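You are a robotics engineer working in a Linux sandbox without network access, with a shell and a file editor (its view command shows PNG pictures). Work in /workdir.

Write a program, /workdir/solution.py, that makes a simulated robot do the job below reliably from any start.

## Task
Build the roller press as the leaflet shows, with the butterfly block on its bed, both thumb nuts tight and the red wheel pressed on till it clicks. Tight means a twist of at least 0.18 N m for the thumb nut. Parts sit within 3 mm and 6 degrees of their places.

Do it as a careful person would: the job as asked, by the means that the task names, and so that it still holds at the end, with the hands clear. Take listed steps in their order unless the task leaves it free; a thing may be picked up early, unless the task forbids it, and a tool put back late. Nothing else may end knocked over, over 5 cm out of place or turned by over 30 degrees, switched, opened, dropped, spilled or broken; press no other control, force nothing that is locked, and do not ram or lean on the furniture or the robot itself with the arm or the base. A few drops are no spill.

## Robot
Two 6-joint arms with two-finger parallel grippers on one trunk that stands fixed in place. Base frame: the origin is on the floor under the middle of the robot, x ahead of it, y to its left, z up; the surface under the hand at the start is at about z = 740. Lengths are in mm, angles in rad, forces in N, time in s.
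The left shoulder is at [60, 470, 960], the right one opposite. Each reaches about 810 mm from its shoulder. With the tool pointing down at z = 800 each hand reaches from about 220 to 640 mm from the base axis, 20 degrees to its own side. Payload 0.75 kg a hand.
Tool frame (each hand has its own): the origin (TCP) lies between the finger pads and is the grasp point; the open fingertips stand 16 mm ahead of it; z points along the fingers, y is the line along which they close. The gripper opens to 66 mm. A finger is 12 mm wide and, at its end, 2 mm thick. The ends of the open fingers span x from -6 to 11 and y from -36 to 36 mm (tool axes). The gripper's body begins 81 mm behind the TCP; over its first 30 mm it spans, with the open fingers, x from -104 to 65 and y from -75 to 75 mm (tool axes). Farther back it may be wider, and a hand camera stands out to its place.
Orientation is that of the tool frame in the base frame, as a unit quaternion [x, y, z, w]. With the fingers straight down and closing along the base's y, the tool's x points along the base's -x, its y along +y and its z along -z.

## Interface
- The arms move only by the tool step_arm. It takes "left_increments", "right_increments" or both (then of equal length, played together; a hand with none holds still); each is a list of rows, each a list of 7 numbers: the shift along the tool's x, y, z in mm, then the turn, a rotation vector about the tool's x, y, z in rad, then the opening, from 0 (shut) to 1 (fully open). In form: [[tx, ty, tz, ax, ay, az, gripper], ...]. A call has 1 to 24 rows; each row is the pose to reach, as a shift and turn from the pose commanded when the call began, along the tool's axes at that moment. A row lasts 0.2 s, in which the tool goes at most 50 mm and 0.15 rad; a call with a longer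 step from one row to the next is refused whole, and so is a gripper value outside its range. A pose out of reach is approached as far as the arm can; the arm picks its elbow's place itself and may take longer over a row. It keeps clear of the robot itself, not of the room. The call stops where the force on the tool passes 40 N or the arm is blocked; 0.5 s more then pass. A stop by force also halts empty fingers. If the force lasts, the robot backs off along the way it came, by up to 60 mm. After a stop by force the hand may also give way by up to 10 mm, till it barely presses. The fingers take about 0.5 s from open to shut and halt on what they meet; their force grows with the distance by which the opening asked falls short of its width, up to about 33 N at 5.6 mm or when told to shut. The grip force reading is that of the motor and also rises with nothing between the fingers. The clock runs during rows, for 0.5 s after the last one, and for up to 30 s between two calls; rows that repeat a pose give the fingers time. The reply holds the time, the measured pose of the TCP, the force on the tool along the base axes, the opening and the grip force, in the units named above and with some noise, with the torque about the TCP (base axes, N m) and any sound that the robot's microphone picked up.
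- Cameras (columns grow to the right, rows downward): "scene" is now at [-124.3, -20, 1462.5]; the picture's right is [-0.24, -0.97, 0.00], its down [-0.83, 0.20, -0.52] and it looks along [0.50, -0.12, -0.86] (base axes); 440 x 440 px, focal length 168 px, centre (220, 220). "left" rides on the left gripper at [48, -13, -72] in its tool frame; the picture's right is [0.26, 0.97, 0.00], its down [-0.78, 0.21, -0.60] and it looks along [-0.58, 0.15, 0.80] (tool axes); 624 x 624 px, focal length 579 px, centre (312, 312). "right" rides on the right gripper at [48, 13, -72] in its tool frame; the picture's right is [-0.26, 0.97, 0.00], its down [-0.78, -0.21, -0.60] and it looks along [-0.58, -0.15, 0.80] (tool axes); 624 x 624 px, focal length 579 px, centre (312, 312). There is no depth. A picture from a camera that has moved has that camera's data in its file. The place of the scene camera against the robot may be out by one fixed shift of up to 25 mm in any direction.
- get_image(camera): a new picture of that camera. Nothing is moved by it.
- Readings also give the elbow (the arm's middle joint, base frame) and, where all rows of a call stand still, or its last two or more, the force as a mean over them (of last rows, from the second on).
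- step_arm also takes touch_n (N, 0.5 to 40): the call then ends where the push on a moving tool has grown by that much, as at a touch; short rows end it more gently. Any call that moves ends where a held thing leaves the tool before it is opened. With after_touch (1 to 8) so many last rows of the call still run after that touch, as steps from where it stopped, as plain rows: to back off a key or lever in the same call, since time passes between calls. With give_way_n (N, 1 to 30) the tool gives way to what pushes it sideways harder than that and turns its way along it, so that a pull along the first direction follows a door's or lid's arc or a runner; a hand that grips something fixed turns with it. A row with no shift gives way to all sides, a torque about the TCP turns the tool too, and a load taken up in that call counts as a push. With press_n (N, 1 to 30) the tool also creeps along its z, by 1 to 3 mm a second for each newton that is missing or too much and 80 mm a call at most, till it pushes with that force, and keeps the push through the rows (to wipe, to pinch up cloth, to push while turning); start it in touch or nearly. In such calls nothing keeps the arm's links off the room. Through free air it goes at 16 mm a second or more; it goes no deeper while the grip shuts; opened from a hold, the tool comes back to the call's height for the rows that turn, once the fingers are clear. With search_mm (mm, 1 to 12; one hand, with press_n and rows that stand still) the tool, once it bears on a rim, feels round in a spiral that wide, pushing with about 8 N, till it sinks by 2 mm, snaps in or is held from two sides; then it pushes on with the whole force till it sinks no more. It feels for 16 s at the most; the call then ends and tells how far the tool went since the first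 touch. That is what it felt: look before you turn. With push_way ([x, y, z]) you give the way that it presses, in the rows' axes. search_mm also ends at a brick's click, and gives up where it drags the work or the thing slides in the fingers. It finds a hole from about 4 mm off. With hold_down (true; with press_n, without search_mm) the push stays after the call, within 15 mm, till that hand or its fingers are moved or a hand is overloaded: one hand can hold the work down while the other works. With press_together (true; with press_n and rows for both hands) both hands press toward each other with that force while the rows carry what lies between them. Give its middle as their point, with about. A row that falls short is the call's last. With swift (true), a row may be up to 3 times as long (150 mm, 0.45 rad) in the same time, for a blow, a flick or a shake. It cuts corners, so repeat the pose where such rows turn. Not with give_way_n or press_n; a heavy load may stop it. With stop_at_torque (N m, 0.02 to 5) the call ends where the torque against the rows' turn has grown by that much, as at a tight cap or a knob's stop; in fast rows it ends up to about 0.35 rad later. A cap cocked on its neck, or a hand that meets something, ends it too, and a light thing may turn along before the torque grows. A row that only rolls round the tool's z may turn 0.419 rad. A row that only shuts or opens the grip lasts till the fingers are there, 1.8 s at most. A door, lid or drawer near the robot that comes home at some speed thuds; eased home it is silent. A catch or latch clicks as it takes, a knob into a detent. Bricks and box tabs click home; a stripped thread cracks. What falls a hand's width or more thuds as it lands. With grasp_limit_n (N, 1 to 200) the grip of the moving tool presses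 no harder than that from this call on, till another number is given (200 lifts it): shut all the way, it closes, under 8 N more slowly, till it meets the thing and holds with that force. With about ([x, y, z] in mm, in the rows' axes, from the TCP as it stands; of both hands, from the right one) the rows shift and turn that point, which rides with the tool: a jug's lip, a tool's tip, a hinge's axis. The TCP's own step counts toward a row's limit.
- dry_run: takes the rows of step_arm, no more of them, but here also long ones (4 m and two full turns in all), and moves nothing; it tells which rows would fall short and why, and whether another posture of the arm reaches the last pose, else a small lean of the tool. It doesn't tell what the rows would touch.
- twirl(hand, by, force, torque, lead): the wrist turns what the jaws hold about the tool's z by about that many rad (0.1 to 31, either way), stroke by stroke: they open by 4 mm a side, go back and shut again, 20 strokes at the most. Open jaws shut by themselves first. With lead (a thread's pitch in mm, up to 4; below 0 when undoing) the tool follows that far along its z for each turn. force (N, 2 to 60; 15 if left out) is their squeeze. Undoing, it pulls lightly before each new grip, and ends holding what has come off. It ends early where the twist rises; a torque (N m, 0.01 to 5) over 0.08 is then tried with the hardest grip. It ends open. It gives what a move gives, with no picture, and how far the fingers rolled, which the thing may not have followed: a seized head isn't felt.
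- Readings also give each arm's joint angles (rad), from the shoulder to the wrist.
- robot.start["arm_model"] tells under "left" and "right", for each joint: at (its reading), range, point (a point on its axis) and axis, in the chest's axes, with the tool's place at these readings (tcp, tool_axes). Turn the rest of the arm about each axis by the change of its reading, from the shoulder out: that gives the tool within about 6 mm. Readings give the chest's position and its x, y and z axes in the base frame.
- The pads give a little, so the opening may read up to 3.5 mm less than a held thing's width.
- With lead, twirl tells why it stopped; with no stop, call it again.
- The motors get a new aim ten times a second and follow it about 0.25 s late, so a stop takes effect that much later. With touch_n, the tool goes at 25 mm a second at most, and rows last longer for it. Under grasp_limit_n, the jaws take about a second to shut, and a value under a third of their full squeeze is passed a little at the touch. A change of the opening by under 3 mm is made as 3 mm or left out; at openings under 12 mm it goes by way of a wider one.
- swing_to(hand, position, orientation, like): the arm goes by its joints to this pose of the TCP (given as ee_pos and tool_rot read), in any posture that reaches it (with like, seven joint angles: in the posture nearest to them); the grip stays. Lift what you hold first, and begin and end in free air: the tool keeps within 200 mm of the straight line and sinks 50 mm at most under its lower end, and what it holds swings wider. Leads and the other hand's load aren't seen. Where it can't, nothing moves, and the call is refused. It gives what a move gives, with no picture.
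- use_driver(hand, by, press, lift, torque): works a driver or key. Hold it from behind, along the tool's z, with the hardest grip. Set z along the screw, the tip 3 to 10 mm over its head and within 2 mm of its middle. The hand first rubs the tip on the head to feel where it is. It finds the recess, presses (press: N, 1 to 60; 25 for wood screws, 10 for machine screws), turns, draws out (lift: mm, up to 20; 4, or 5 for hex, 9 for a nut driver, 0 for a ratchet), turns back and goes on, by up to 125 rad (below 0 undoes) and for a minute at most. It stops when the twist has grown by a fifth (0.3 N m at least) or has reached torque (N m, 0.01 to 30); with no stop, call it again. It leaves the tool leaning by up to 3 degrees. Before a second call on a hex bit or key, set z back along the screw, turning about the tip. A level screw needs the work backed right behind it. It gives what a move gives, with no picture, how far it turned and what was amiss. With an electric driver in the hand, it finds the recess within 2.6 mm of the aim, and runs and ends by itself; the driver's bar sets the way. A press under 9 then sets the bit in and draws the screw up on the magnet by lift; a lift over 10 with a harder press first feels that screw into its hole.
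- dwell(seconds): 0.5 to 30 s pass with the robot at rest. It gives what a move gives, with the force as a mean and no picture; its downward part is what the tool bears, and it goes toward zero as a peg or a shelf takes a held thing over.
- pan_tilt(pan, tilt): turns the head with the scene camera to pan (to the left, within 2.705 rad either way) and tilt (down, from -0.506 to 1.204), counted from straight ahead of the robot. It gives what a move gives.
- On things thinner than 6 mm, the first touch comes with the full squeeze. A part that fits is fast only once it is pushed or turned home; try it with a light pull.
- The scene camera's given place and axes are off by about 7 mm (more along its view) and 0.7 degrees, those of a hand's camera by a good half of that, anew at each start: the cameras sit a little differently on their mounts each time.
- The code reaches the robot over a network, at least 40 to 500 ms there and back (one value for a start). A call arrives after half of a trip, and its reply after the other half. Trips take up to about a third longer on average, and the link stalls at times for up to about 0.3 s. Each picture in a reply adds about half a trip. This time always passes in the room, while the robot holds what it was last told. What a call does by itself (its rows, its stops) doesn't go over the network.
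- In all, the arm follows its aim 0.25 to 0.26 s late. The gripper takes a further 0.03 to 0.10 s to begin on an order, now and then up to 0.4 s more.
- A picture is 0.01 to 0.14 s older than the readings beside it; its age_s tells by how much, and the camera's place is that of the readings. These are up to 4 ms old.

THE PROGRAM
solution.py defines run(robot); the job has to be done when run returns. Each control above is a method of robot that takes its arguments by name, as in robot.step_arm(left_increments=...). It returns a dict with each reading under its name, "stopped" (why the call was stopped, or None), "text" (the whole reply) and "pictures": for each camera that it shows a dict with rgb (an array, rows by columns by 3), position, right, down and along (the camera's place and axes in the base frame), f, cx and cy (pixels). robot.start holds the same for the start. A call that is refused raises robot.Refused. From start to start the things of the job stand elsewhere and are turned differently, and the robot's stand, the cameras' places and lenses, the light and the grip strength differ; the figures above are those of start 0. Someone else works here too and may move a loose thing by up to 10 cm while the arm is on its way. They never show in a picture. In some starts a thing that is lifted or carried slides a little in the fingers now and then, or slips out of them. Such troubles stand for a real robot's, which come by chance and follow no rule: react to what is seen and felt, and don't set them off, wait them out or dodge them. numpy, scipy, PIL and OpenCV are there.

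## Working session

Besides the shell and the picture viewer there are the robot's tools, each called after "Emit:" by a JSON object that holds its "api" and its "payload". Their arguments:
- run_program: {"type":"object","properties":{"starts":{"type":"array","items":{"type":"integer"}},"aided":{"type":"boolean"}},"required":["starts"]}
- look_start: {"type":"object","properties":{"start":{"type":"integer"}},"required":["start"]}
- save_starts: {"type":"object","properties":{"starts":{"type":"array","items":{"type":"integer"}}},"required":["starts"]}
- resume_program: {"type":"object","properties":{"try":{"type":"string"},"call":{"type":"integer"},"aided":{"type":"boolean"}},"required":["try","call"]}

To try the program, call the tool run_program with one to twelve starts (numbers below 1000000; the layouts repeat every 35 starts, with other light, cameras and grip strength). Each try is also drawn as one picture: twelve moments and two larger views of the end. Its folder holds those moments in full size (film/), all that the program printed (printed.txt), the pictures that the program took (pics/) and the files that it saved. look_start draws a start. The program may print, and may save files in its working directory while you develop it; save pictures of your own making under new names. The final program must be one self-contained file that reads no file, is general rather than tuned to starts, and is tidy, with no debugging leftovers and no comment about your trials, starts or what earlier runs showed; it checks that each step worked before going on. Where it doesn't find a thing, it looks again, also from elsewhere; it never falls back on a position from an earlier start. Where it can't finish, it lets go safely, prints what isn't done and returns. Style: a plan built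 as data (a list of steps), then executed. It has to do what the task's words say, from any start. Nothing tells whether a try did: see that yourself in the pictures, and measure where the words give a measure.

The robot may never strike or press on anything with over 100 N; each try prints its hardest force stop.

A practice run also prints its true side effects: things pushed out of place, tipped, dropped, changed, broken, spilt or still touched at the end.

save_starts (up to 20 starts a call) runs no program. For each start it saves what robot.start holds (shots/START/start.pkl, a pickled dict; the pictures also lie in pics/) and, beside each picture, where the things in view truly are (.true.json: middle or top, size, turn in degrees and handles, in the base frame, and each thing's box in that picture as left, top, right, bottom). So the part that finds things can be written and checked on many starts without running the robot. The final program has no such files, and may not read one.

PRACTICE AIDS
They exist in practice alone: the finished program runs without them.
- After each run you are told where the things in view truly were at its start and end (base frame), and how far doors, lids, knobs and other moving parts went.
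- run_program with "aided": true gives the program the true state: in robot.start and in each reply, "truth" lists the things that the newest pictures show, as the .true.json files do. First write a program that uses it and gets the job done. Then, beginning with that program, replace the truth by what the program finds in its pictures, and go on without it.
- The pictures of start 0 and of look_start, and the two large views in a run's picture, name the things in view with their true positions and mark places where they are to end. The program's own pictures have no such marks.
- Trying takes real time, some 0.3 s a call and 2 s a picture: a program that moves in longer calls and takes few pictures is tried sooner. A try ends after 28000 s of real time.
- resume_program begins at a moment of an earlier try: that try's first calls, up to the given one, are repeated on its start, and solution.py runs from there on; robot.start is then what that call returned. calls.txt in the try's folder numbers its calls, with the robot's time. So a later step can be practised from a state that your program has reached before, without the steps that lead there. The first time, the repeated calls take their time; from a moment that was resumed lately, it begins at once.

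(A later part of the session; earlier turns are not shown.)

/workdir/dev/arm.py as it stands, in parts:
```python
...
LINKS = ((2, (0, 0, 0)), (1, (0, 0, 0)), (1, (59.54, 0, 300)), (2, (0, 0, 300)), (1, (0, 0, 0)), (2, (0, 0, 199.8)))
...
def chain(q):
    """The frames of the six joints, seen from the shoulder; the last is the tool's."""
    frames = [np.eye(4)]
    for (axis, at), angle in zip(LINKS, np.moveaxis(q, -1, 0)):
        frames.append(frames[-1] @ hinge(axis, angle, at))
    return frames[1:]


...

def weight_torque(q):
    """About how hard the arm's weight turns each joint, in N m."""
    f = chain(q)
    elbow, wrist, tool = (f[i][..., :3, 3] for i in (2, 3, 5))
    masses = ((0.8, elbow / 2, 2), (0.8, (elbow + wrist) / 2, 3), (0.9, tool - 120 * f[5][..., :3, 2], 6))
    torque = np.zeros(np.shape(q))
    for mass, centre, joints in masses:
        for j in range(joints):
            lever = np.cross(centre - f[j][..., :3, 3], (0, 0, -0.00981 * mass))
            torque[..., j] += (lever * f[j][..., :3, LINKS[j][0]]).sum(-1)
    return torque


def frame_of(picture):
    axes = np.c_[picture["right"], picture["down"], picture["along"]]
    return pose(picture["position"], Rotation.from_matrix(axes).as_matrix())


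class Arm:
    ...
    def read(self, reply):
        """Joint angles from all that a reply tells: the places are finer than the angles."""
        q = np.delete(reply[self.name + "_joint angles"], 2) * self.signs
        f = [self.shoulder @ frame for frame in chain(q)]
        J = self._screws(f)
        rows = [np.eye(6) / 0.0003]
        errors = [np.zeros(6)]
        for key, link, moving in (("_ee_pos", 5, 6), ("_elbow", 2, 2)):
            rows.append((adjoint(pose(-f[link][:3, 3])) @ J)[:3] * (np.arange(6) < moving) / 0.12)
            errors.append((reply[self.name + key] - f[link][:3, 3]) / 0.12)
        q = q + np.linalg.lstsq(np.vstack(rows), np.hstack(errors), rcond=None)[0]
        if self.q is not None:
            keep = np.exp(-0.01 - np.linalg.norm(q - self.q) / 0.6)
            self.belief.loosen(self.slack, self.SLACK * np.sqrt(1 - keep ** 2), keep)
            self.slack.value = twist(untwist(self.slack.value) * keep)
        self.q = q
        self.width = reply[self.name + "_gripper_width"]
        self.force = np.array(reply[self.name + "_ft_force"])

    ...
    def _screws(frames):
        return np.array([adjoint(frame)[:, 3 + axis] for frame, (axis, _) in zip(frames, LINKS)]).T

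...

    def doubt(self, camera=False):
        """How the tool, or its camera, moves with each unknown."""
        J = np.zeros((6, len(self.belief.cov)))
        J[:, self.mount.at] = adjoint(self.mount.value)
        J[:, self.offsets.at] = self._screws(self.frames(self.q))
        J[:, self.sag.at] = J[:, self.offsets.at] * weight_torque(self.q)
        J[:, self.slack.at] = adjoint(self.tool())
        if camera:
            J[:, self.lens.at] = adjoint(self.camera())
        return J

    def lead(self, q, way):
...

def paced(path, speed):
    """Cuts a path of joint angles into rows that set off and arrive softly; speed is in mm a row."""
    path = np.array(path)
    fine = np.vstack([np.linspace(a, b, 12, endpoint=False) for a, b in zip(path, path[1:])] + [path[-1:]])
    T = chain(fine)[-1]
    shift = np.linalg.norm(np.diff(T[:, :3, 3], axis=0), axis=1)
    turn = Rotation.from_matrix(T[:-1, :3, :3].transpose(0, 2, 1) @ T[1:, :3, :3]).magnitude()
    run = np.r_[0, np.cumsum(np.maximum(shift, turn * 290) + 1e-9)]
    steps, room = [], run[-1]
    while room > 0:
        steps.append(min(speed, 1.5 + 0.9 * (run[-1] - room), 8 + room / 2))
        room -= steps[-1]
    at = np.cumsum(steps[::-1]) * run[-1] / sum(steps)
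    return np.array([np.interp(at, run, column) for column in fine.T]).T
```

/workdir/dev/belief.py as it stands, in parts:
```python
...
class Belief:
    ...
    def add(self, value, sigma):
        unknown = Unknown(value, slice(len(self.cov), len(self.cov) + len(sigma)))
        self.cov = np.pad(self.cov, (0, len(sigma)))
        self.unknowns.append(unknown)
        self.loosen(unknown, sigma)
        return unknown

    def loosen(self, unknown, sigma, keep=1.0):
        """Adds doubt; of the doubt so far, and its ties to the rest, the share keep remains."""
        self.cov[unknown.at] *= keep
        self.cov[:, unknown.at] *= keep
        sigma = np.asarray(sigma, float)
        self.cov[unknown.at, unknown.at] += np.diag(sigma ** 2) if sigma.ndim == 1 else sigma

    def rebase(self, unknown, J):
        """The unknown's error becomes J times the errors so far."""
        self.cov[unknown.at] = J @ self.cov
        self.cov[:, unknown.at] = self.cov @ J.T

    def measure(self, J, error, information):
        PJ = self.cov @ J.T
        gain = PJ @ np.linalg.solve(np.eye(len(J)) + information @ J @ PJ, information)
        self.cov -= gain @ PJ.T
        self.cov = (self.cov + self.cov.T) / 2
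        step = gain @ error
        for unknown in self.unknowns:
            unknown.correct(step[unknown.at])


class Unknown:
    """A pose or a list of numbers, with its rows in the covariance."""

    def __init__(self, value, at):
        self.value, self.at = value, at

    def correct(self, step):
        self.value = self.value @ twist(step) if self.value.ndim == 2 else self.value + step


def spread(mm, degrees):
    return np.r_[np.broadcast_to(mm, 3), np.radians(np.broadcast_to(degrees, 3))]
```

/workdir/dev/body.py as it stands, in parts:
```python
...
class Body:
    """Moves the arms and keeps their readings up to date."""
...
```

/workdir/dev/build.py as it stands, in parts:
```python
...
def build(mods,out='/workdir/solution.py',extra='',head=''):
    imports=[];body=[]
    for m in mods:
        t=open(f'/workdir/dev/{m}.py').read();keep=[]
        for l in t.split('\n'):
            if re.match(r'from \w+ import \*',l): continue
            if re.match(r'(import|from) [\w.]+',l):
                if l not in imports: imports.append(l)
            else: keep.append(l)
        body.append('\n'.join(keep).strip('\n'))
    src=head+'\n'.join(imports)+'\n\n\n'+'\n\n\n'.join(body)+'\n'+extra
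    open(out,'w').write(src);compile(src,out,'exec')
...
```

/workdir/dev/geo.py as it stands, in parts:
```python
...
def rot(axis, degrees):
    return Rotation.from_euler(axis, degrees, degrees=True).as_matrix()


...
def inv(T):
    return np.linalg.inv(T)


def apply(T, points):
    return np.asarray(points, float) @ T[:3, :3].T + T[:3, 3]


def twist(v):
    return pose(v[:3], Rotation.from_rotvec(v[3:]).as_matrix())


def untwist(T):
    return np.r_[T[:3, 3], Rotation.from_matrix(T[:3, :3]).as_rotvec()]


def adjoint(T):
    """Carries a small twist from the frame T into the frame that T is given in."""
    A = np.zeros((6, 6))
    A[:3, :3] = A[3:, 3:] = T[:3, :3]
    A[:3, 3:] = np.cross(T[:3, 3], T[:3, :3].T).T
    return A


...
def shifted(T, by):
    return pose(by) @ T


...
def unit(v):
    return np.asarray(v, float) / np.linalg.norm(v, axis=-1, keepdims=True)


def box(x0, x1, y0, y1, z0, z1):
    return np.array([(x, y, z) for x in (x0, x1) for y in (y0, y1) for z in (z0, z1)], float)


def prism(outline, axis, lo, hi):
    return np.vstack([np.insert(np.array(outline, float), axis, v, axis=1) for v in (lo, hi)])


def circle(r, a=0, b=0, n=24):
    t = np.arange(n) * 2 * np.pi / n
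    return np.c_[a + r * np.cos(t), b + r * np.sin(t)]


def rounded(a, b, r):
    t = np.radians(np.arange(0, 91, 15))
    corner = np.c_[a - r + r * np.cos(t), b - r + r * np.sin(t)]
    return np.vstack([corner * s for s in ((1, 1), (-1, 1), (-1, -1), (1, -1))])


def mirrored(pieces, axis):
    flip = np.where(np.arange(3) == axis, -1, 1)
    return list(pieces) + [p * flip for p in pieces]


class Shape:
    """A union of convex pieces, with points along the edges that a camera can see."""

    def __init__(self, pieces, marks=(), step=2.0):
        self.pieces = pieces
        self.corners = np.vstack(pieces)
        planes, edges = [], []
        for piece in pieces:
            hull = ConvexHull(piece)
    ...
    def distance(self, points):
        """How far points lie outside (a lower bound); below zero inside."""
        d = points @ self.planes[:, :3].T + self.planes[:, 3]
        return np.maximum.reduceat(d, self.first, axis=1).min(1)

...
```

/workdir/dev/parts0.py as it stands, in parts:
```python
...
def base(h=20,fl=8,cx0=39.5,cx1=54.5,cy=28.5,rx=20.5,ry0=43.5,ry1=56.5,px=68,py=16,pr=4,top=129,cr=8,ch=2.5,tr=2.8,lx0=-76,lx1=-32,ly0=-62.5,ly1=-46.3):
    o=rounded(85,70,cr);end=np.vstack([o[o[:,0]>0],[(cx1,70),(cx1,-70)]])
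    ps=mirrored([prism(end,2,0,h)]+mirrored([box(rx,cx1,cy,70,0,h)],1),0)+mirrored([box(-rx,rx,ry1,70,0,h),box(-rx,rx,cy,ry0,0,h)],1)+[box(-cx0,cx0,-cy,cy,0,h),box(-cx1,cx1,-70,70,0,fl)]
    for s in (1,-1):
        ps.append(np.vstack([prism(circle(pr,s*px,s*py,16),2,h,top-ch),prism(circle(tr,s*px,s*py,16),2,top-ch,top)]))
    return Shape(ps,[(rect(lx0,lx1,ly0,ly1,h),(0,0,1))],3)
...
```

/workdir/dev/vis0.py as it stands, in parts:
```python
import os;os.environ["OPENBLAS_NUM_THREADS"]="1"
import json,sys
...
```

```bash
cd /workdir && python3 - <<'E'
s=open('/workdir/dev/geo.py').read()
i=s.index('class Shape:')
open('/workdir/dev/geo.py','w').write(s[:i].rstrip()+'\n')
s=open('/workdir/dev/belief.py').read()
i=s.index('    def measure(');j=s.index('class Unknown')
s=s[:i]+'''    def measure(self, J, pull, information, floor):
        """Takes in a least-squares fit of J's quantities; it is never trusted beyond floor."""
        PJ = self.cov @ J.T
        gain = PJ @ inv(np.eye(len(J)) + information @ (J @ PJ + np.diag(floor ** 2)))
        self.cov -= gain @ information @ PJ.T
        self.cov = (self.cov + self.cov.T) / 2
        step = gain @ pull
        for unknown in self.unknowns:
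            unknown.correct(step[unknown.at])

    def impose(self, J, error, sigma):
        """Takes in that J's quantities are off by error, give or take sigma."""
        self.measure(J, error / sigma ** 2, np.diag(sigma ** -2), 0 * sigma)


'''+s[j:]
open('/workdir/dev/belief.py','w').write(s)
s=open('/workdir/dev/arm.py').read()
s=s.replace('np.eye(6) / 0.0003','np.eye(6) / 0.0006').replace('keep = np.exp(-0.01 -','keep = np.exp(-0.05 -')
s=s.replace('''    def doubt(self, camera=False):
        """How the tool, or its camera, moves with each unknown."""
        J = np.zeros((6, len(self.belief.cov)))
        J[:, self.mount.at] = adjoint(self.mount.value)
        J[:, self.offsets.at] = self._screws(self.frames(self.q))
        J[:, self.sag.at] = J[:, self.offsets.at] * weight_torque(self.q)
        J[:, self.slack.at] = adjoint(self.tool())
        if camera:
            J[:, self.lens.at] = adjoint(self.camera())
        return J
''','''    def pose(self):
        return self.tool()

    def doubt(self, q=None):
        """How the tool moves with each unknown."""
        q = self.q if q is None else q
        J = np.zeros((6, len(self.belief.cov)))
        J[:, self.mount.at] = adjoint(self.mount.value)
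        J[:, self.offsets.at] = self._screws(self.frames(q))
        J[:, self.sag.at] = J[:, self.offsets.at] * weight_torque(q)
        J[:, self.slack.at] = adjoint(self.tool(q))
        return J

    def camera_doubt(self, q):
        J = self.doubt(q)
        J[:, self.lens.at] = adjoint(self.camera(q))
        return J
''')
s=s.replace('''def weight_torque(q):
    """About how hard the arm's weight turns each joint, in N m."""
    f = chain(q)
    elbow, wrist, tool = (f[i][..., :3, 3] for i in (2, 3, 5))
    masses = ((0.8, elbow / 2, 2), (0.8, (elbow + wrist) / 2, 3), (0.9, tool - 120 * f[5][..., :3, 2], 6))
    torque = np.zeros(np.shape(q))
    for mass, centre, joints in masses:
        for j in range(joints):
            lever = np.cross(centre - f[j][..., :3, 3], (0, 0, -0.00981 * mass))
            torque[..., j] += (lever * f[j][..., :3, LINKS[j][0]]).sum(-1)
    return torque
''','''def weight_torque(q):
    """About how hard the arm's weight turns each joint, in N m."""
    f = np.stack(chain(q), axis=-3)
    at, axes = f[..., :3, 3], f[..., np.arange(6), :3, [axis for axis, _ in LINKS]]
    axes = np.moveaxis(axes, 0, -2)
    elbow, wrist, hand = at[..., 2:3, :], at[..., 3:4, :], at[..., 5:, :] - 120 * f[..., 5:, :3, 2]
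    joint = np.arange(6)[:, None]
    lever = 0.8 * (elbow / 2 - at) * (joint < 2) + 0.8 * ((elbow + wrist) / 2 - at) * (joint < 3) + 0.9 * (hand - at)
    return 0.00981 * (lever[..., 0] * axes[..., 1] - lever[..., 1] * axes[..., 0])
''')
s=s.replace('''def paced(''','''class Head:
    """The scene camera, which is left as it stands."""

    name, q = "scene", None

    def __init__(self, belief, start):
        self.belief = belief
        self.lens = belief.add(frame_of(start["pictures"]["scene"]), spread(15, 0.8))

    def camera(self, q=None):
        return self.lens.value

    def camera_doubt(self, q):
        J = np.zeros((6, len(self.belief.cov)))
        J[:, self.lens.at] = adjoint(self.lens.value)
        return J


def paced(''')
open('/workdir/dev/arm.py','w').write(s)
E
cat > dev/shape.py <<'E'
from geo import *


class Solid:
    """A union of convex pieces."""

    def __init__(self, pieces):
        self.pieces, self.corners = pieces, np.vstack(pieces)
        self.hulls = [ConvexHull(piece) for piece in pieces]
        planes = [np.unique(hull.equations.round(6), axis=0) for hull in self.hulls]
        self.first = np.cumsum([0] + [len(p) for p in planes[:-1]])
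        self.planes = np.vstack(planes)
        self.low, self.high = self.corners.min(0), self.corners.max(0)
        self.middle = (self.low + self.high) / 2
        self.radius = np.linalg.norm(self.corners - self.middle, axis=1).max()

    def distance(self, points):
        """How far points lie outside (a lower bound); below zero inside."""
        d = points @ self.planes[:, :3].T + self.planes[:, 3]
        return np.maximum.reduceat(d, self.first, axis=1).min(1)

    def hides(self, eye, points, grow=-0.03):
        """Which of the sight lines from the eye to the points pass through the solid."""
        start = self.planes[:, :3] @ eye + self.planes[:, 3] - grow
        rate = (points - eye) @ self.planes[:, :3].T
        t = -start / np.where(abs(rate) < 1e-9, 1e-9, rate)
        enter = np.maximum.reduceat(np.where(rate < 0, t, -np.inf), self.first, axis=1)
        leave = np.minimum.reduceat(np.where(rate >= 0, t, np.inf), self.first, axis=1)
        return (np.maximum(enter, 0) < np.minimum(leave, 1)).any(1)

    def skin(self, count):
        """Points strewn evenly over the surface, with their normals and the numbers of their pieces."""
        rng = np.random.default_rng(0)
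        faces = np.vstack([piece[hull.simplices] for piece, hull in zip(self.pieces, self.hulls)])
        normals = np.vstack([hull.equations[:, :3] for hull in self.hulls])
        owner = np.concatenate([[i] * len(hull.simplices) for i, hull in enumerate(self.hulls)])
        area = np.linalg.norm(np.cross(faces[:, 1] - faces[:, 0], faces[:, 2] - faces[:, 0]), axis=1)
        k = np.searchsorted(np.cumsum(area), (np.arange(count) + 0.5) / count * area.sum())
        k = rng.permutation(k)
        points = (faces[k] * rng.dirichlet((1, 1, 1), count)[:, :, None]).sum(1)
        outer = self.distance(points + 0.1 * normals[k]) > 0.05
        return points[outer], normals[k][outer], owner[k][outer]


class Shape(Solid):
    """A solid with what a camera can see of it: points along its edges, and spots of its paints."""

    def __init__(self, pieces, paints, marks=(), step=2.0, spin=None):
        super().__init__(pieces)
        self.spin = spin
        edges = []
        for piece, hull in zip(pieces, self.hulls):
            for i, around in enumerate(hull.neighbors):
                for k, j in enumerate(around):
                    n1, n2 = hull.equations[[i, j], :3]
                    if j > i and n1 @ n2 < 0.9999:
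                        edges.append((*piece[np.delete(hull.simplices[i], k)], n1, n2))
        rows = self._sample(edges, step)
        turn = np.radians(np.arange(5, 360, 10))[:, None, None]
        ring = rows[:, 0] + 0.05 * (np.cos(turn) * rows[:, 2] + np.sin(turn) * np.cross(rows[:, 1], rows[:, 2]))
        filled = np.mean([self.distance(points) < 1e-4 for points in ring], axis=0)
        smooth = (rows[:, 2] * rows[:, 3]).sum(1) > 0.9
        rows = rows[np.where(smooth, filled < 0.52, (abs(filled - 0.5) > 0.07) & (filled < 0.93))]
        rows = rows[np.unique((rows[:, 0] / (0.3 * step)).round(), axis=0, return_index=True)[1]]
        solid = len(rows)
        for line, normal, _ in marks:
            flat = [(a, b, normal, -np.array(normal)) for a, b in zip(line, np.roll(line, 1, axis=0))]
            rows = np.vstack([rows, self._sample(flat, step)])
        self.drawn = np.arange(len(rows)) >= solid
        self.points, self.along, self.n1, self.n2 = rows.transpose(1, 0, 2)
        self.smooth = (self.n1 * self.n2).sum(1) > 0.9
        self.spots, self.facing, owner = self.skin(600)
        self.paint = np.array(paints, dtype=object)[np.minimum(owner, len(paints) - 1)]
        for line, normal, paint in marks:
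            across = np.flatnonzero(np.array(normal) == 0)
            outline = line[:, across].astype(np.float32)
            inside = [cv2.pointPolygonTest(outline, tuple(spot[across]), False) > 0 for spot in self.spots]
            self.paint[inside & (self.facing @ normal > 0.9)] = paint
        self._views = {}

    @staticmethod
    def _sample(edges, step):
        rows = []
        for a, b, n1, n2 in edges:
            length = np.linalg.norm(b - a)
            count = int(length / step + 0.7)
            rows += [(a + (b - a) * (k + 0.5) / count, (b - a) / length, n1, n2) for k in range(count)]
        return np.array(rows)

    def edges_from(self, eye):
        """The edge points that show from the eye, and for each whether it lies on the outline."""
        f1, f2 = ((eye - self.points) * self.n1).sum(1), ((eye - self.points) * self.n2).sum(1)
        k = np.flatnonzero(np.where(self.smooth, f1 * f2 < 0, (f1 > 0) | ((f2 > 0) & ~self.drawn)))
        k = k[~self.hides(eye, self.points[k])]
        return k, f1[k] * f2[k] < 0

    def spots_from(self, eye):
        slant = (unit(eye - self.spots) * self.facing).sum(1)
        k = np.flatnonzero((slant > np.linspace(0.1, 0.9, len(slant))) & (self.paint != ""))
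        return k[~self.hides(eye, self.spots[k])]

    def glance(self, eye):
        """A few edge points and spots that show from about there; kept for the next time."""
        key = tuple(np.round(unit(eye - self.middle) * 7))
        if key not in self._views:
            edges, outline = self.edges_from(eye)
            order = np.argsort(np.random.default_rng(0).random(len(edges)) * np.where(outline, 0.4, 1))
            self._views[key] = np.resize(edges[order], 80), np.resize(self.spots_from(eye), 30)
        return self._views[key]
E
cat > dev/parts.py <<'E'
from shape import *

UP = (0, 0, 1)
RODS = ((68, 16), (-68, -16))


def flat(outline, axis, at):
    return np.insert(np.array(outline, float), axis, at, axis=1)


def base_shape():
    outline = rounded(85, 70, 8)
    end = prism(np.vstack([outline[outline[:, 0] > 0], [(54.5, 70), (54.5, -70)]]), 2, 0, 20)
    plate = (mirrored([end] + mirrored([box(20.5, 54.5, 28.5, 70, 0, 20)], 1), 0)
             + mirrored([box(-20.5, 20.5, 56.5, 70, 0, 20), box(-20.5, 20.5, 28.5, 43.5, 0, 20)], 1)
             + [box(-39.5, 39.5, -28.5, 28.5, 0, 20), box(-54.5, 54.5, -70, 70, 0, 8)])
    rods = [np.vstack([prism(circle(4, x, y, 16), 2, 20, 125.5), flat(circle(3, x, y, 16), 2, 128.5)]) for x, y in RODS]
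    label = flat([(-76, -62.7), (-32, -62.7), (-32, -46.3), (-76, -46.3)], 2, 20)
    return Shape(plate + rods, ["green"] * len(plate) + [""], [(label, UP, "warm")], step=3)


def cheek_shape():
    prong = prism([(8.1, 25), (28, 25), (28, 100), (10.1, 100), (8.1, 98)], 0, -7, 7)
    return Shape(mirrored([prong], 1) + [box(-7, 7, -28, 28, 0, 25)], ["green"])


def rest_shape():
    head = prism([(-20, 33), (20, 33), (34, 48), (34, 55), (-34, 55), (-34, 48)], 1, -6, 6)
    ear = prism([(29, 55), (34, 55), (34, 61), (30.6, 61), (29, 59.4)], 1, -6, 6)
    return Shape([box(-20, 20, -6, 6, 0, 33), head] + mirrored([ear], 0), ["white"])


def slider_shape(height, notch, paint, notch_below):
    """A bearing or a pressure block: a notched body between two flanges."""
    (y0, z0), (y1, z1), y2 = notch
    halves = ([(0, 0), (7.7, 0), (7.7, z0), (0, z0)], [(y0, z0), (7.7, z0), (7.7, z1), (y1, z1)],
              [(y1, z1), (7.7, z1), (7.7, height), (y2, height)])
    pieces = [prism(half, 0, -10.5, 10.5) for half in halves] + mirrored([box(7.5, 10.5, 7.7, 13, 0, height)], 0)
    pieces = [piece * (1, 1, -1) + (0, 0, height) if notch_below else piece for piece in mirrored(pieces, 1)]
    return Shape(pieces, [paint], step=1.5)


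def roller_shape(reach, paint):
    return Shape([prism(circle(15, n=32), 0, -33, 33), prism(circle(4, n=16), 0, -60, reach)], [paint, "steel"], spin=0)


def bed_shape():
    frame = [box(-26, 26, -80.6, -76.6, 8, 12), box(-26, 26, -39, -35, 8, 12)] + mirrored([box(22, 26, -76.6, -39, 8, 12)], 0)
    return Shape([box(-28, 28, -85, 85, 0, 8)] + frame, ["dark"], step=2.5)


def block_shape():
    wing = np.array([(1.6, 8.3), (5, 11.4), (10, 13.7), (14, 13.9), (16.5, 12.7), (17.8, 10.6), (16.9, 6.2), (13.3, 1.9),
                     (8.3, -1.1), (11.6, -6.8), (12, -9.6), (10.7, -11.7), (7.6, -12.2), (4, -10.4), (2, -8.6)])
    butterfly = flat(np.vstack([wing, wing[::-1] * (-1, 1)]), 2, 13.5)
    return Shape([box(-21, 21, -18, 18, 0, 12)], ["warm"], [(butterfly, UP, "teal")])


def bridge_shape():
    holes = [(flat(circle(4.7, x, y, 12), 2, 10), UP, "") for x, y in RODS]
    return Shape([prism(rounded(82, 25, 6), 2, 0, 10)], ["green"], holes, step=2.5)


def nut_shape():
    return Shape([np.vstack([prism(circle(12.4), 2, 0, 13.5), flat(circle(11.2), 2, 15)])], ["gold"], step=1.5, spin=2)


def wheel_shape():
    return Shape([prism(circle(24.8, n=32), 0, -9, 9)], ["red"], [(flat(circle(4.4, n=12), 0, -9), (-1, 0, 0), "")], spin=0)


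def finger_pieces():
    """One finger; y counts from half the opening."""
    tip = flat([(-0.7, 0), (9.2, 0), (9.2, 2), (-0.7, 2)], 2, 15.1)
    waist = flat([(-17, 4.4), (18, 4.4), (18, 21.5), (-17, 21.5)], 2, -29)
    return [np.vstack([tip, waist]), np.vstack([waist, box(-29, 31, 6.5, 29, -62, -52)]), box(-21, 21, 8, 30, -81, -62)]


def palm_pieces(side):
    housing = prism([(-28, -152), (-28, -125), (-62, -122), (-95, -101), (-115, -122), (-75, -155)], 1, -23, 23)
    return [box(-24, 26, -75, 75, -107, -81), box(-28, 24, -20, 20, -200, -107), housing,
            box(26, 68, 0, 28 * side, -95, -66)]


class Kind:
    """A sort of thing: its looks, how it may lie, and how high its lowest point may be over the table."""

    def __init__(self, name, shape, lies=(np.eye(3),), period=360, rocks=False):
        self.name, self.shape, self.lies, self.period, self.rocks = name, shape, lies, period, rocks


ON_SIDES = (np.eye(3), rot("y", 90), rot("y", -90), rot("x", 90), rot("x", -90), rot("x", 180))
BOARD = Kind("board", Shape([box(-150, 150, -125, 125, 0, 6)], ["grey"], step=5), period=180)
BASE = Kind("base", base_shape())
CHEEK = Kind("cheek", cheek_shape(), (np.eye(3), rot("y", 90)), 180)
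BEARING = Kind("bearing", slider_shape(20, ((2.1, 10), (4.6, 13), 6.4), "gold", False), ON_SIDES, 180, True)
DRIVE = Kind("drive roller", roller_shape(96, "steel"))
REST = Kind("bed rest", rest_shape(), (np.eye(3), rot("x", 90)), 180)
BED = Kind("bed", bed_shape(), rocks=True)
BLOCK = Kind("butterfly block", block_shape(), rocks=True)
ROLLER = Kind("top roller", roller_shape(60, "blue"), period=180)
PRESSER = Kind("pressure block", slider_shape(26, ((2.1, 18), (4.3, 21), 5.5), "black", True), ON_SIDES, 180, True)
BRIDGE = Kind("bridge", bridge_shape(), period=180)
NUT = Kind("thumb nut", nut_shape(), period=0, rocks=True)
WHEEL = Kind("wheel", wheel_shape(), (np.eye(3), rot("y", 90), rot("y", -90)))
E
cat > dev/sight.py <<'E'
from parts import *
from belief import *


def ramp(x, none, full):
    return np.clip((x - none) / (full - none), 0, 1)


PAINTS = {
    "green": lambda r, b, v: ramp(r, -0.08, -0.25) * ramp(b, 0.25, 0.1),
    "teal": lambda r, b, v: ramp(r, -0.15, -0.4) * ramp(b, -0.3, -0.15) * ramp(b, 0.45, 0.3),
    "gold": lambda r, b, v: np.maximum(ramp(b, -0.35, -0.6) * ramp(r, 0.8, 0.55), 0.7 * ramp(v, 1.3, 1.5)),
    "blue": lambda r, b, v: ramp(b, 0.1, 0.25) * ramp(r, -0.05, -0.2),
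    "red": lambda r, b, v: ramp(r, 0.35, 0.6),
    "warm": lambda r, b, v: ramp(r - b, 0, 0.15) * ramp(r, -0.2, -0.1),
    "white": lambda r, b, v: ramp(v, 0.55, 1.1) * ramp(abs(r - b - 0.1), 0.35, 0.15) * ramp(r, -0.2, -0.1),
    "steel": lambda r, b, v: ramp(np.hypot(r, b), 0.5, 0.25),
    "grey": lambda r, b, v: ramp(r - b, 0.24, 0.12) * ramp(v, 0.3, 0.55) * ramp(r, -0.3, -0.15),
    "dark": lambda r, b, v: ramp(v, 0.95, 0.65) * ramp(np.hypot(r, b), 0.45, 0.25),
    "black": lambda r, b, v: ramp(v, 0.7, 0.45) * ramp(np.hypot(r, b), 0.5, 0.3),
}


class Picture:
    """One picture, and the fitting of shapes to its edges. Poses here are in the camera's frame."""

    def __init__(self, data, eye, covers):
        self.rgb, self.eye, self.q, self.covers = data["rgb"], eye, eye.q, covers
        self.f, self.centre = data["f"], np.array([data["cx"], data["cy"]]) - 0.5
        self.size = np.array(self.rgb.shape[1::-1])
        self.tones = cv2.GaussianBlur(16 * np.sqrt(self.rgb.astype(np.float32) + 8), (0, 0), 0.7)
        self._maps = {}

    def pose(self):
        return self.eye.camera(self.q)

    def pixels(self, points):
        return points[..., :2] / np.maximum(points[..., 2:], 1) * self.f + self.centre

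    def paint(self, name):
        """How well each pixel matches a paint."""
        if name not in self._maps:
            red, green, blue = cv2.GaussianBlur(self.rgb.astype(np.float32) + 6, (0, 0), 1).transpose(2, 0, 1)
            self._maps[name] = PAINTS[name](np.log(red / green), np.log(blue / green), green / np.percentile(green, 70))
        return self._maps[name]

    def slopes(self):
        """How clearly an edge runs across each of eight directions at each pixel."""
        if "slopes" not in self._maps:
            gx, gy = cv2.Sobel(self.tones, -1, 1, 0) / 8, cv2.Sobel(self.tones, -1, 0, 1) / 8
            xx, xy, yy = (cv2.GaussianBlur((a * b).sum(2), (0, 0), 0.8) for a, b in ((gx, gx), (gx, gy), (gy, gy)))
            total = np.sqrt(xx + yy)
            sharp = np.maximum(total - 0.7 * cv2.GaussianBlur(total, (0, 0), 3) - 0.4, 0)
            clear = sharp / (sharp + 2)
            self._maps["slopes"] = [clear * ((xx * c * c + 2 * xy * c * s + yy * s * s) / (xx + yy + 1e-3)) ** 4
                                    for c, s in circle(1, n=16)[:8].astype(np.float32)]
        return self._maps["slopes"]

    def shows(self, points, blockers):
        """Which points lie within the picture with nothing in front of them."""
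        u = self.pixels(points)
        clear = (points[:, 2] > 15) & (u > 3).all(1) & (u < self.size - 4).all(1)
        for solid, T, grow in self.covers + blockers:
            middle = apply(T, solid.middle)
            along = np.clip(points @ middle / (points * points).sum(1), 0, 1)
            k = np.flatnonzero(clear & (np.linalg.norm(along[:, None] * points - middle, axis=1) < solid.radius + grow))
            if len(k):
                back = inv(T)
                clear[k] = ~solid.hides(back[:3, 3], apply(back, points[k]), grow)
        return clear

    def edge_lines(self, shape, T, blockers, most=400):
        """For the edge points in view: pixel, normal, weight, and how the pose moves them along the normal."""
        k, outline = shape.edges_from(inv(T)[:3, 3])
        total = len(k)
        keep = np.flatnonzero(self.shows(apply(T, shape.points[k]), blockers))
        share = len(keep) / max(total, 1)
        keep = keep[np.unique(np.linspace(0, len(keep) - 1, min(most, len(keep))).astype(int))]
        k, P = k[keep], apply(T, shape.points[k[keep]])
        u = self.pixels(P)
        t = unit(self.pixels(P + 0.05 * shape.along[k] @ T[:3, :3].T) - u + 1e-12)
        n = np.c_[-t[:, 1], t[:, 0]]
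        g = self.f / P[:, 2:] * np.c_[n, -(n * P[:, :2]).sum(1) / P[:, 2]] @ T[:3, :3]
        J = np.c_[g, np.cross(shape.points[k], g)]
        if shape.spin is not None:
            J[:, 3 + shape.spin] = 0
        return u, n, np.where(outline[keep], 1, 0.5), J, share

    def peaks(self, u, n, reach):
        """The sharpest edges that cross each normal within reach: their offsets and how clear they are."""
        s = np.arange(-reach - 3, reach + 3.1, 0.5)
        lines = u[:, None] + s[:, None] * n[:, None]
        across = []
        for side in (-2, -1, 0, 1, 2):
            at = (lines + side * (n[:, None, ::-1] * (1, -1))).astype(np.float32)
            across.append(cv2.remap(self.tones, at[..., 0], at[..., 1], cv2.INTER_LINEAR, borderMode=cv2.BORDER_REPLICATE))
        change = np.array(across)[:, :, 4:] - np.array(across)[:, :, :-4]
        slope = np.linalg.norm(change.mean(0), axis=2) / 2
        steady = 2 * slope / (np.linalg.norm(change, axis=3).mean(0) + 0.3)
        before, here, after = slope[:, 3:-5], slope[:, 4:-4], slope[:, 5:-3]
        sharp = np.maximum(here - 0.7 * np.minimum(slope[:, :-8], slope[:, 8:]), 0) * steady[:, 4:-4] ** 2
        clear = np.where((here >= before) & (here > after), sharp ** 2 / (sharp ** 2 + 6), 0)
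        offset = s[6:-6] + 0.25 * (before - after) / np.minimum(before - 2 * here + after, -1e-6)
        best = np.argsort(-clear, axis=1)[:, :int(2 + reach / 3)]
        clear = np.take_along_axis(clear, best, 1)
        return np.where(clear > 0, np.take_along_axis(offset, best, 1), 0), clear

    def fit(self, shape, start, cov, blockers=()):
        """The pose near start, within the doubt cov, at which the shape's edges lie best on the picture's."""
        stiff, root = inv(cov), np.linalg.cholesky(cov)
        rng = np.random.default_rng(0)
        T = start
        for wide in (1, 0.25, 0, 0):
            u, n, weight, J, share = self.edge_lines(shape, T, list(blockers), 150 if wide else 400)
            if len(u) < 15:
                return None
            home = untwist(inv(T) @ start)
            blur = wide * np.percentile(np.linalg.norm(J @ root, axis=1), 80)
            if wide and blur < 0.6:
                continue
            offset, clear = self.peaks(u, n, min(int(2.5 * blur + 2.5), 60))
            worth = weight[:, None] * clear * min(1, 60 / weight.sum())
            tries = np.zeros((1, 6))
            if wide:
                tries = np.vstack([tries, wide * rng.normal(size=(500, 6)) * rng.uniform(0.3, 1.4, (500, 1)) @ root.T])
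            for sigma, keep in zip(np.geomspace(max(blur / 2.5, 0.9), 0.7, 6), (40, 40, 20, 20, 10, 10)):
                miss = offset - (tries @ J.T)[..., None]
                near = worth * np.exp(-0.5 * np.minimum((miss / sigma) ** 2, 50))
                score = near.max(2).sum(1) - 0.25 * ((tries - home) @ stiff * (tries - home)).sum(1)
                top = np.argsort(-score)[:keep]
                nearest = near[top].argmax(2)[..., None]
                w = np.take_along_axis(near[top], nearest, 2)[..., 0] / (0.7 * sigma) ** 2
                miss = np.take_along_axis(miss[top], nearest, 2)[..., 0]
                information = J.T * w[:, None] @ J
                pull = (w * miss) @ J
                step = np.linalg.solve(information + stiff, (pull + (home - tries[top]) @ stiff)[..., None])[..., 0]
                tries = tries[top] + step
            T = T @ twist(tries[0])
        moved = untwist(inv(start) @ T)
        hit = (clear * np.exp(-0.5 * (offset - J @ tries[0][:, None]) ** 2 / 0.9 ** 2)).max(1)
        return Fit(T, information[0], pull[0] + information[0] @ (moved - step[0]), hit @ weight / weight.sum(),
                   self.paint_match(shape, T, list(blockers)), share, moved @ stiff @ moved)

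    def paint_match(self, shape, T, blockers):
        k = shape.spots_from(inv(T)[:3, 3])
        k = k[self.shows(apply(T, shape.spots[k]), blockers)]
        x, y = self.pixels(apply(T, shape.spots[k])).round().astype(int).T
        shares = [(self.paint(name)[y, x][shape.paint[k] == name]) for name in set(shape.paint[k])]
        weights = [np.sqrt(len(share)) for share in shares]
        return np.average([share.mean() for share in shares], weights=weights) if shares else 0.5

    def scan(self, shape, poses, count=4):
        """Slides the shape over the picture near each pose; gives the best few with their scores."""
        radius = shape.radius * self.f / apply(poses[0], shape.middle)[2]
        cell = max(1, round(2 ** (round(2 * np.log2(radius / 18)) / 2)))
        reach, names = int(0.8 * radius / cell) + 2, sorted(set(shape.paint) - {""})
        maps = self._coarse(cell, names)
        edges, spots = (np.array(k) for k in zip(*(shape.glance(eye) for eye in inv(poses)[:, :3, 3])))
        turned = lambda points: points @ poses[:, :3, :3].transpose(0, 2, 1) + poses[:, None, :3, 3]
        u = self.pixels(turned(shape.points[edges]))
        t = self.pixels(turned(shape.points[edges] + 0.1 * shape.along[edges])) - u
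        layer = np.round(np.arctan2(t[..., 0], -t[..., 1]) / (np.pi / 8)).astype(int) % 8
        windows = np.lib.stride_tricks.sliding_window_view(maps, (2 * reach + 1,) * 2, axis=(1, 2))

        def mean(layers, at):
            x, y = np.moveaxis(np.clip(((at + 0.5) // cell).astype(int) + 48 - reach, 0, windows.shape[1] - 1), -1, 0)
            return sum(windows[layers[:, i], y[:, i], x[:, i]] for i in range(layers.shape[1])) / layers.shape[1]

        paint = mean(8 + np.searchsorted(names, shape.paint[spots]), self.pixels(turned(shape.spots[spots])))
        scores = (mean(layer, u) * paint ** 2).reshape(len(poses), -1)
        found = []
        for i in np.argsort(-scores.max(1))[:40]:
            y, x = np.divmod(scores[i].argmax(), 2 * reach + 1)
            depth = apply(poses[i], shape.middle)[2]
            T = shifted(poses[i], np.array([x - reach, y - reach, 0]) * cell * depth / self.f)
            if len(found) < count and all(shape_gap(shape, T, other) > 0.22 for _, other in found):
                found.append((scores[i].max(), T))
        return found

    def covered(self):
        """Where the robot fills the picture."""
        if "covered" not in self._maps:
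            mask = np.zeros(self.rgb.shape[:2], np.uint8)
            for solid, T, _ in self.covers:
                for piece in solid.pieces:
                    points = apply(T, piece)
                    if (points[:, 2] > 5).all():
                        cv2.fillConvexPoly(mask, cv2.convexHull(self.pixels(points).astype(np.int32)), 1)
            self._maps["covered"] = cv2.dilate(mask, np.ones((9, 9))) > 0
        return self._maps["covered"]

    def _coarse(self, cell, names):
        layers = []
        for name in [*range(8), *names]:
            if (name, cell) not in self._maps:
                painted = isinstance(name, str)
                fine = self.paint(name) if painted else cv2.dilate(self.slopes()[name], np.ones((cell | 1, cell | 1)))
                unseen = 0.6 if painted else 0.15
                fine = np.where(self.covered(), np.float32(unseen), fine)
                small = cv2.resize(fine, None, fx=1 / cell, fy=1 / cell, interpolation=cv2.INTER_AREA)
                self._maps[name, cell] = np.pad(cv2.GaussianBlur(small, (0, 0), 0.8), 48, constant_values=unseen)
            layers.append(self._maps[name, cell])
        return np.array(layers)

    def blobs(self, name, radius, wanted):
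        """The middles of patches of a paint, of about this radius in pixels."""
        paint = cv2.resize(self.paint(name) * ~self.covered(), None, fx=0.25, fy=0.25, interpolation=cv2.INTER_AREA)
        busy = cv2.resize(np.max(self.slopes(), axis=0), paint.shape[::-1], interpolation=cv2.INTER_AREA)
        full = cv2.GaussianBlur(paint, (0, 0), radius / 10)
        heat = full * cv2.GaussianBlur(busy * cv2.dilate(paint, np.ones((3, 3))), (0, 0), radius / 7) * (full > 0.2)
        while heat.max() > 0.004:
            y, x = np.unravel_index(heat.argmax(), heat.shape)
            cv2.circle(heat, (int(x), int(y)), int(radius / 4) + 1, 0, -1)
            ray = np.r_[(np.array([x, y]) * 4 + 1.5 - self.centre) / self.f, 1]
            if wanted(ray):
                yield ray


def shape_gap(shape, A, B):
    """How unlike two poses of a shape are, in radii."""
    step = untwist(inv(A) @ B)
    turn = np.linalg.norm(step[3:])
    if shape.spin is not None:
        turn = np.linalg.norm(A[:3, shape.spin] - B[:3, shape.spin])
    return turn + np.linalg.norm(apply(A, shape.middle) - apply(B, shape.middle)) / shape.radius


class Fit:
    """A pose fitted to a picture: how sure it is, and how well edges and paint bear it out."""

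    def __init__(self, T, information, pull, edges, paint, share, surprise):
        self.T, self.information, self.pull = T, information, pull
        self.edges, self.paint, self.share, self.surprise = edges, paint, share, surprise
        self.quality = edges * min(1, paint / 0.8)
E
cat > dev/world.py <<'E'
from sight import *
from arm import *

TABLE = 740.0
FINGER = Solid(finger_pieces())
FINGERTIP = Shape([finger_pieces()[0]], ["black"], step=1)
PALMS = {"left": Solid(palm_pieces(-1)), "right": Solid(palm_pieces(1))}
FOREARM = Solid([prism(circle(38, n=8), 2, -20, 320)])
UPPER_ARM = Solid([np.vstack([box(-30, 30, -45, 45, 0, 10), box(-30, 90, -45, 45, 290, 335)])])


def hand_solids(arm, opening):
    """The hand's solids with their poses in the tool's frame."""
    side = pose((0, opening / 2, 0))
    return [(FINGER, side), (FINGER, np.diag([1.0, -1, 1, 1]) @ side), (PALMS[arm.name], np.eye(4))]


def arm_solids(arm, q=None, opening=None):
    frames = arm.frames(arm.q if q is None else q)
    tool = frames[-1] @ arm.slack.value
    hand = [(solid, tool @ T) for solid, T in hand_solids(arm, arm.width if opening is None else opening)]
    return hand + [(FOREARM, frames[2]), (UPPER_ARM, frames[1])]


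class Thing:
    """A thing whose pose is known relative to what carries it: the table, a hand or the base."""

    def __init__(self, kind, belief, T, sigma):
        self.kind, self.shape, self.belief = kind, kind.shape, belief
        self.carrier, self.place = None, belief.add(T, sigma)

    def pose(self):
        return self.place.value if self.carrier is None else self.carrier.pose() @ self.place.value

    def middle(self):
        return apply(self.pose(), self.shape.middle)

    def doubt(self):
        J = np.zeros((6, len(self.belief.cov))) if self.carrier is None else self.carrier.doubt()
        J[:, self.place.at] += adjoint(self.pose())
        return J

    def relative(self, frame):
        """How this thing moves against another thing or a hand with each unknown, in its own axes."""
        return adjoint(inv(self.pose())) @ (self.doubt() - (0 if frame is None else frame.doubt()))

    def hand_to(self, carrier):
        T = self.pose()
        self.belief.rebase(self.place, self.relative(carrier))
        self.carrier, self.place.value = carrier, T if carrier is None else inv(carrier.pose()) @ T

    def unsettle(self, mm, degrees):
        self.belief.loosen(self.place, spread(mm, degrees))

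    def pin(self, frame, local, sigma):
        """Takes in that the thing has this pose in the frame, give or take sigma along its own axes."""
        error = untwist(inv(self.pose()) @ (local if frame is None else frame.pose() @ local))
        self.belief.impose(self.relative(frame), error, sigma)

    def lay_flat(self, height):
        T = self.pose()
        level = pose((*T[:2, 3], height), rot("z", np.degrees(np.arctan2(T[1, 0], T[0, 0]))))
        self.pin(None, level, spread((1e3, 1e3, 0.3), (0.05, 0.05, 1e3)))


class World:
    """The things on the table, as the pictures show them."""

    def __init__(self, belief, arms):
        self.belief, self.arms, self.things = belief, arms, []

    def of(self, kind):
        return [thing for thing in self.things if thing.kind is kind]

    def picture(self, data, eye):
        back = inv(eye.camera())
        covers = []
        for arm in self.arms:
            solids = arm_solids(arm)
            unsure = np.linalg.norm(np.sqrt(np.diag(self._relative_cov(arm, eye))[:3]))
            covers += [(solid, back @ T, 0.5 + min(unsure, 10)) for solid, T in (solids[:2] if arm is eye else solids)]
        return Picture(data, eye, covers)

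    def _relative_cov(self, arm, eye):
        J = adjoint(inv(arm.tool())) @ (arm.doubt() - eye.camera_doubt(eye.q))
        return J @ self.belief.cov @ J.T

    def blockers(self, picture, but):
        back = inv(picture.pose())
        return [(thing.shape, back @ thing.pose(), 0.15) for thing in self.things if thing not in but]

    def match(self, picture, thing, floor=spread(0.08, 0.08), take=True):
        """Fits a thing to a picture and, if the picture bears it out, learns from the fit."""
        T = thing.pose()
        J = adjoint(inv(T)) @ (thing.doubt() - picture.eye.camera_doubt(picture.q))
        cov = J @ self.belief.cov @ J.T + np.diag((2 * floor) ** 2)
        fit = picture.fit(thing.shape, inv(picture.pose()) @ T, cov, self.blockers(picture, [thing]))
        if take and fit and fit.quality > 0.4 and fit.surprise < 40:
            self.belief.measure(J, fit.pull, fit.information, floor)
        return fit

    def match_fingers(self, picture):
        """Learns from the hand's own fingertips how its camera sits."""
        arm = picture.eye
        tips = [FINGERTIP.pieces[0] + (0, arm.width / 2, 0)]
        shape = Shape(mirrored(tips, 1), ["black"], step=1)
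        bare = Picture(dict(rgb=picture.rgb, f=picture.f, cx=picture.centre[0] + 0.5, cy=picture.centre[1] + 0.5), arm, [])
        for floor in (spread(1.0, 0.5), spread(0.15, 0.2)):
            J = adjoint(inv(arm.tool(picture.q))) @ (arm.doubt(picture.q) - arm.camera_doubt(picture.q))
            fit = bare.fit(shape, inv(arm.lens.value), J @ self.belief.cov @ J.T + np.diag(floor ** 2))
            if fit is None or fit.quality < 0.3:
                return fit
            self.belief.measure(J, fit.pull, fit.information, floor)
        return fit
E
cat > dev/dv.py <<'E'
import os;os.environ["OPENBLAS_NUM_THREADS"]="1"
import sys,pickle,glob,time,json
sys.path.insert(0,'/workdir/dev')
from world import *
from body import *
from PIL import Image
cv2.setNumThreads(1)
np.set_printoptions(precision=2,suppress=True,linewidth=190)
def draw(pic,items,scale=2,crop=None,gamma=1):
    im=cv2.resize((255*(pic.rgb/255.)**gamma).astype(np.uint8),None,fx=scale,fy=scale,interpolation=cv2.INTER_CUBIC)
    for sh,T in items:
        u=pic.edge_lines(sh,T,[(s,t,.15) for s,t in items if t is not T],2000)[0]
        for p in (u+.5)*scale-.5: cv2.circle(im,tuple((p*16).astype(int)),7*scale,(255,0,255),-1,cv2.LINE_AA,4)
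    if crop is not None:
        sh,T=items[0];u=pic.pixels(apply(T,sh.corners));a=np.maximum(u.min(0)-crop,0)*scale;b=(u.max(0)+crop)*scale
        im=im[int(a[1]):int(b[1]),int(a[0]):int(b[0])]
    return im if pic.eye.name=='scene' else im[::-1,::-1]
def tile(ims,out='/tmp/a.png',cols=3,size=624,labels=None):
    W=np.zeros(((len(ims)+cols-1)//cols*size,cols*size,3),np.uint8)
    for i,m in enumerate(ims):
        if m.size==0: continue
        s=size/max(m.shape[:2]);m=cv2.resize(np.ascontiguousarray(m),None,fx=s,fy=s,interpolation=cv2.INTER_AREA if s<1 else cv2.INTER_CUBIC)[:size,:size]
        if labels: cv2.putText(m,str(labels[i]),(3,14),0,.5,(255,255,0),1,cv2.LINE_AA)
        W[i//cols*size:i//cols*size+m.shape[0],i%cols*size:i%cols*size+m.shape[1]]=m
    Image.fromarray(W).save(out)
def fake(start):
    class R: pass
    R.start=start;return Body(R)
E
python3 - <<'E'
import sys;sys.path.insert(0,'/workdir/dev')
import time;t=time.time()
from dv import *
print(time.time()-t)
out=[];ims=[]
for i in range(40):
    s=pickle.load(open(f'shots/{i}/start.pkl','rb'));B=fake(s);W=World(B.belief,B.arms)
    for a in B.arms:
        L0=a.lens.value.copy();p=W.picture(s['pictures'][a.name],a);t=time.time();f=W.match_fingers(p)
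        out.append(np.r_[f.edges,f.paint,f.surprise,untwist(inv(L0)@a.lens.value)*[1,1,1,57,57,57],time.time()-t])
        p.covers=[];ims.append((f.quality,draw(p,[(Shape(mirrored([FINGERTIP.pieces[0]+(0,33,0)],1),['black'],step=1),inv(a.lens.value))],gamma=.6)))
out=np.array(out);print(np.percentile(out,[0,10,50,90,100],axis=0));print(out[::2].mean(0),out[1::2].mean(0))
ims.sort(key=lambda x:x[0]);tile([m for q,m in ims[:4]+ims[20::30]],labels=['%.2f'%q for q,m in ims[:4]+ims[20::30]])
E
```

```text
0.6118283271789551
[[  0.43   0.81   0.15  -5.2   -7.   -10.21  -0.13  -0.62  -0.84   0.08]
 [  0.68   0.98   0.49  -2.98  -3.93  -6.76   0.04  -0.29  -0.39   0.09]
 [  0.75   1.     0.92  -0.07   0.22  -0.27   0.3    0.    -0.08   0.1 ]
 [  0.81   1.     1.83   3.19   3.51   3.91   0.53   0.49   0.24   0.11]
 [  0.88   1.     8.74   5.26   5.59   7.22   0.71   1.03   0.4    0.12]]
[ 0.72  0.99  1.26  0.17 -0.41 -1.05  0.34  0.19 -0.05  0.1 ] [ 0.75  0.99  1.15 -0.33  0.41 -0.45  0.25 -0.09 -0.11  0.1 ]
```

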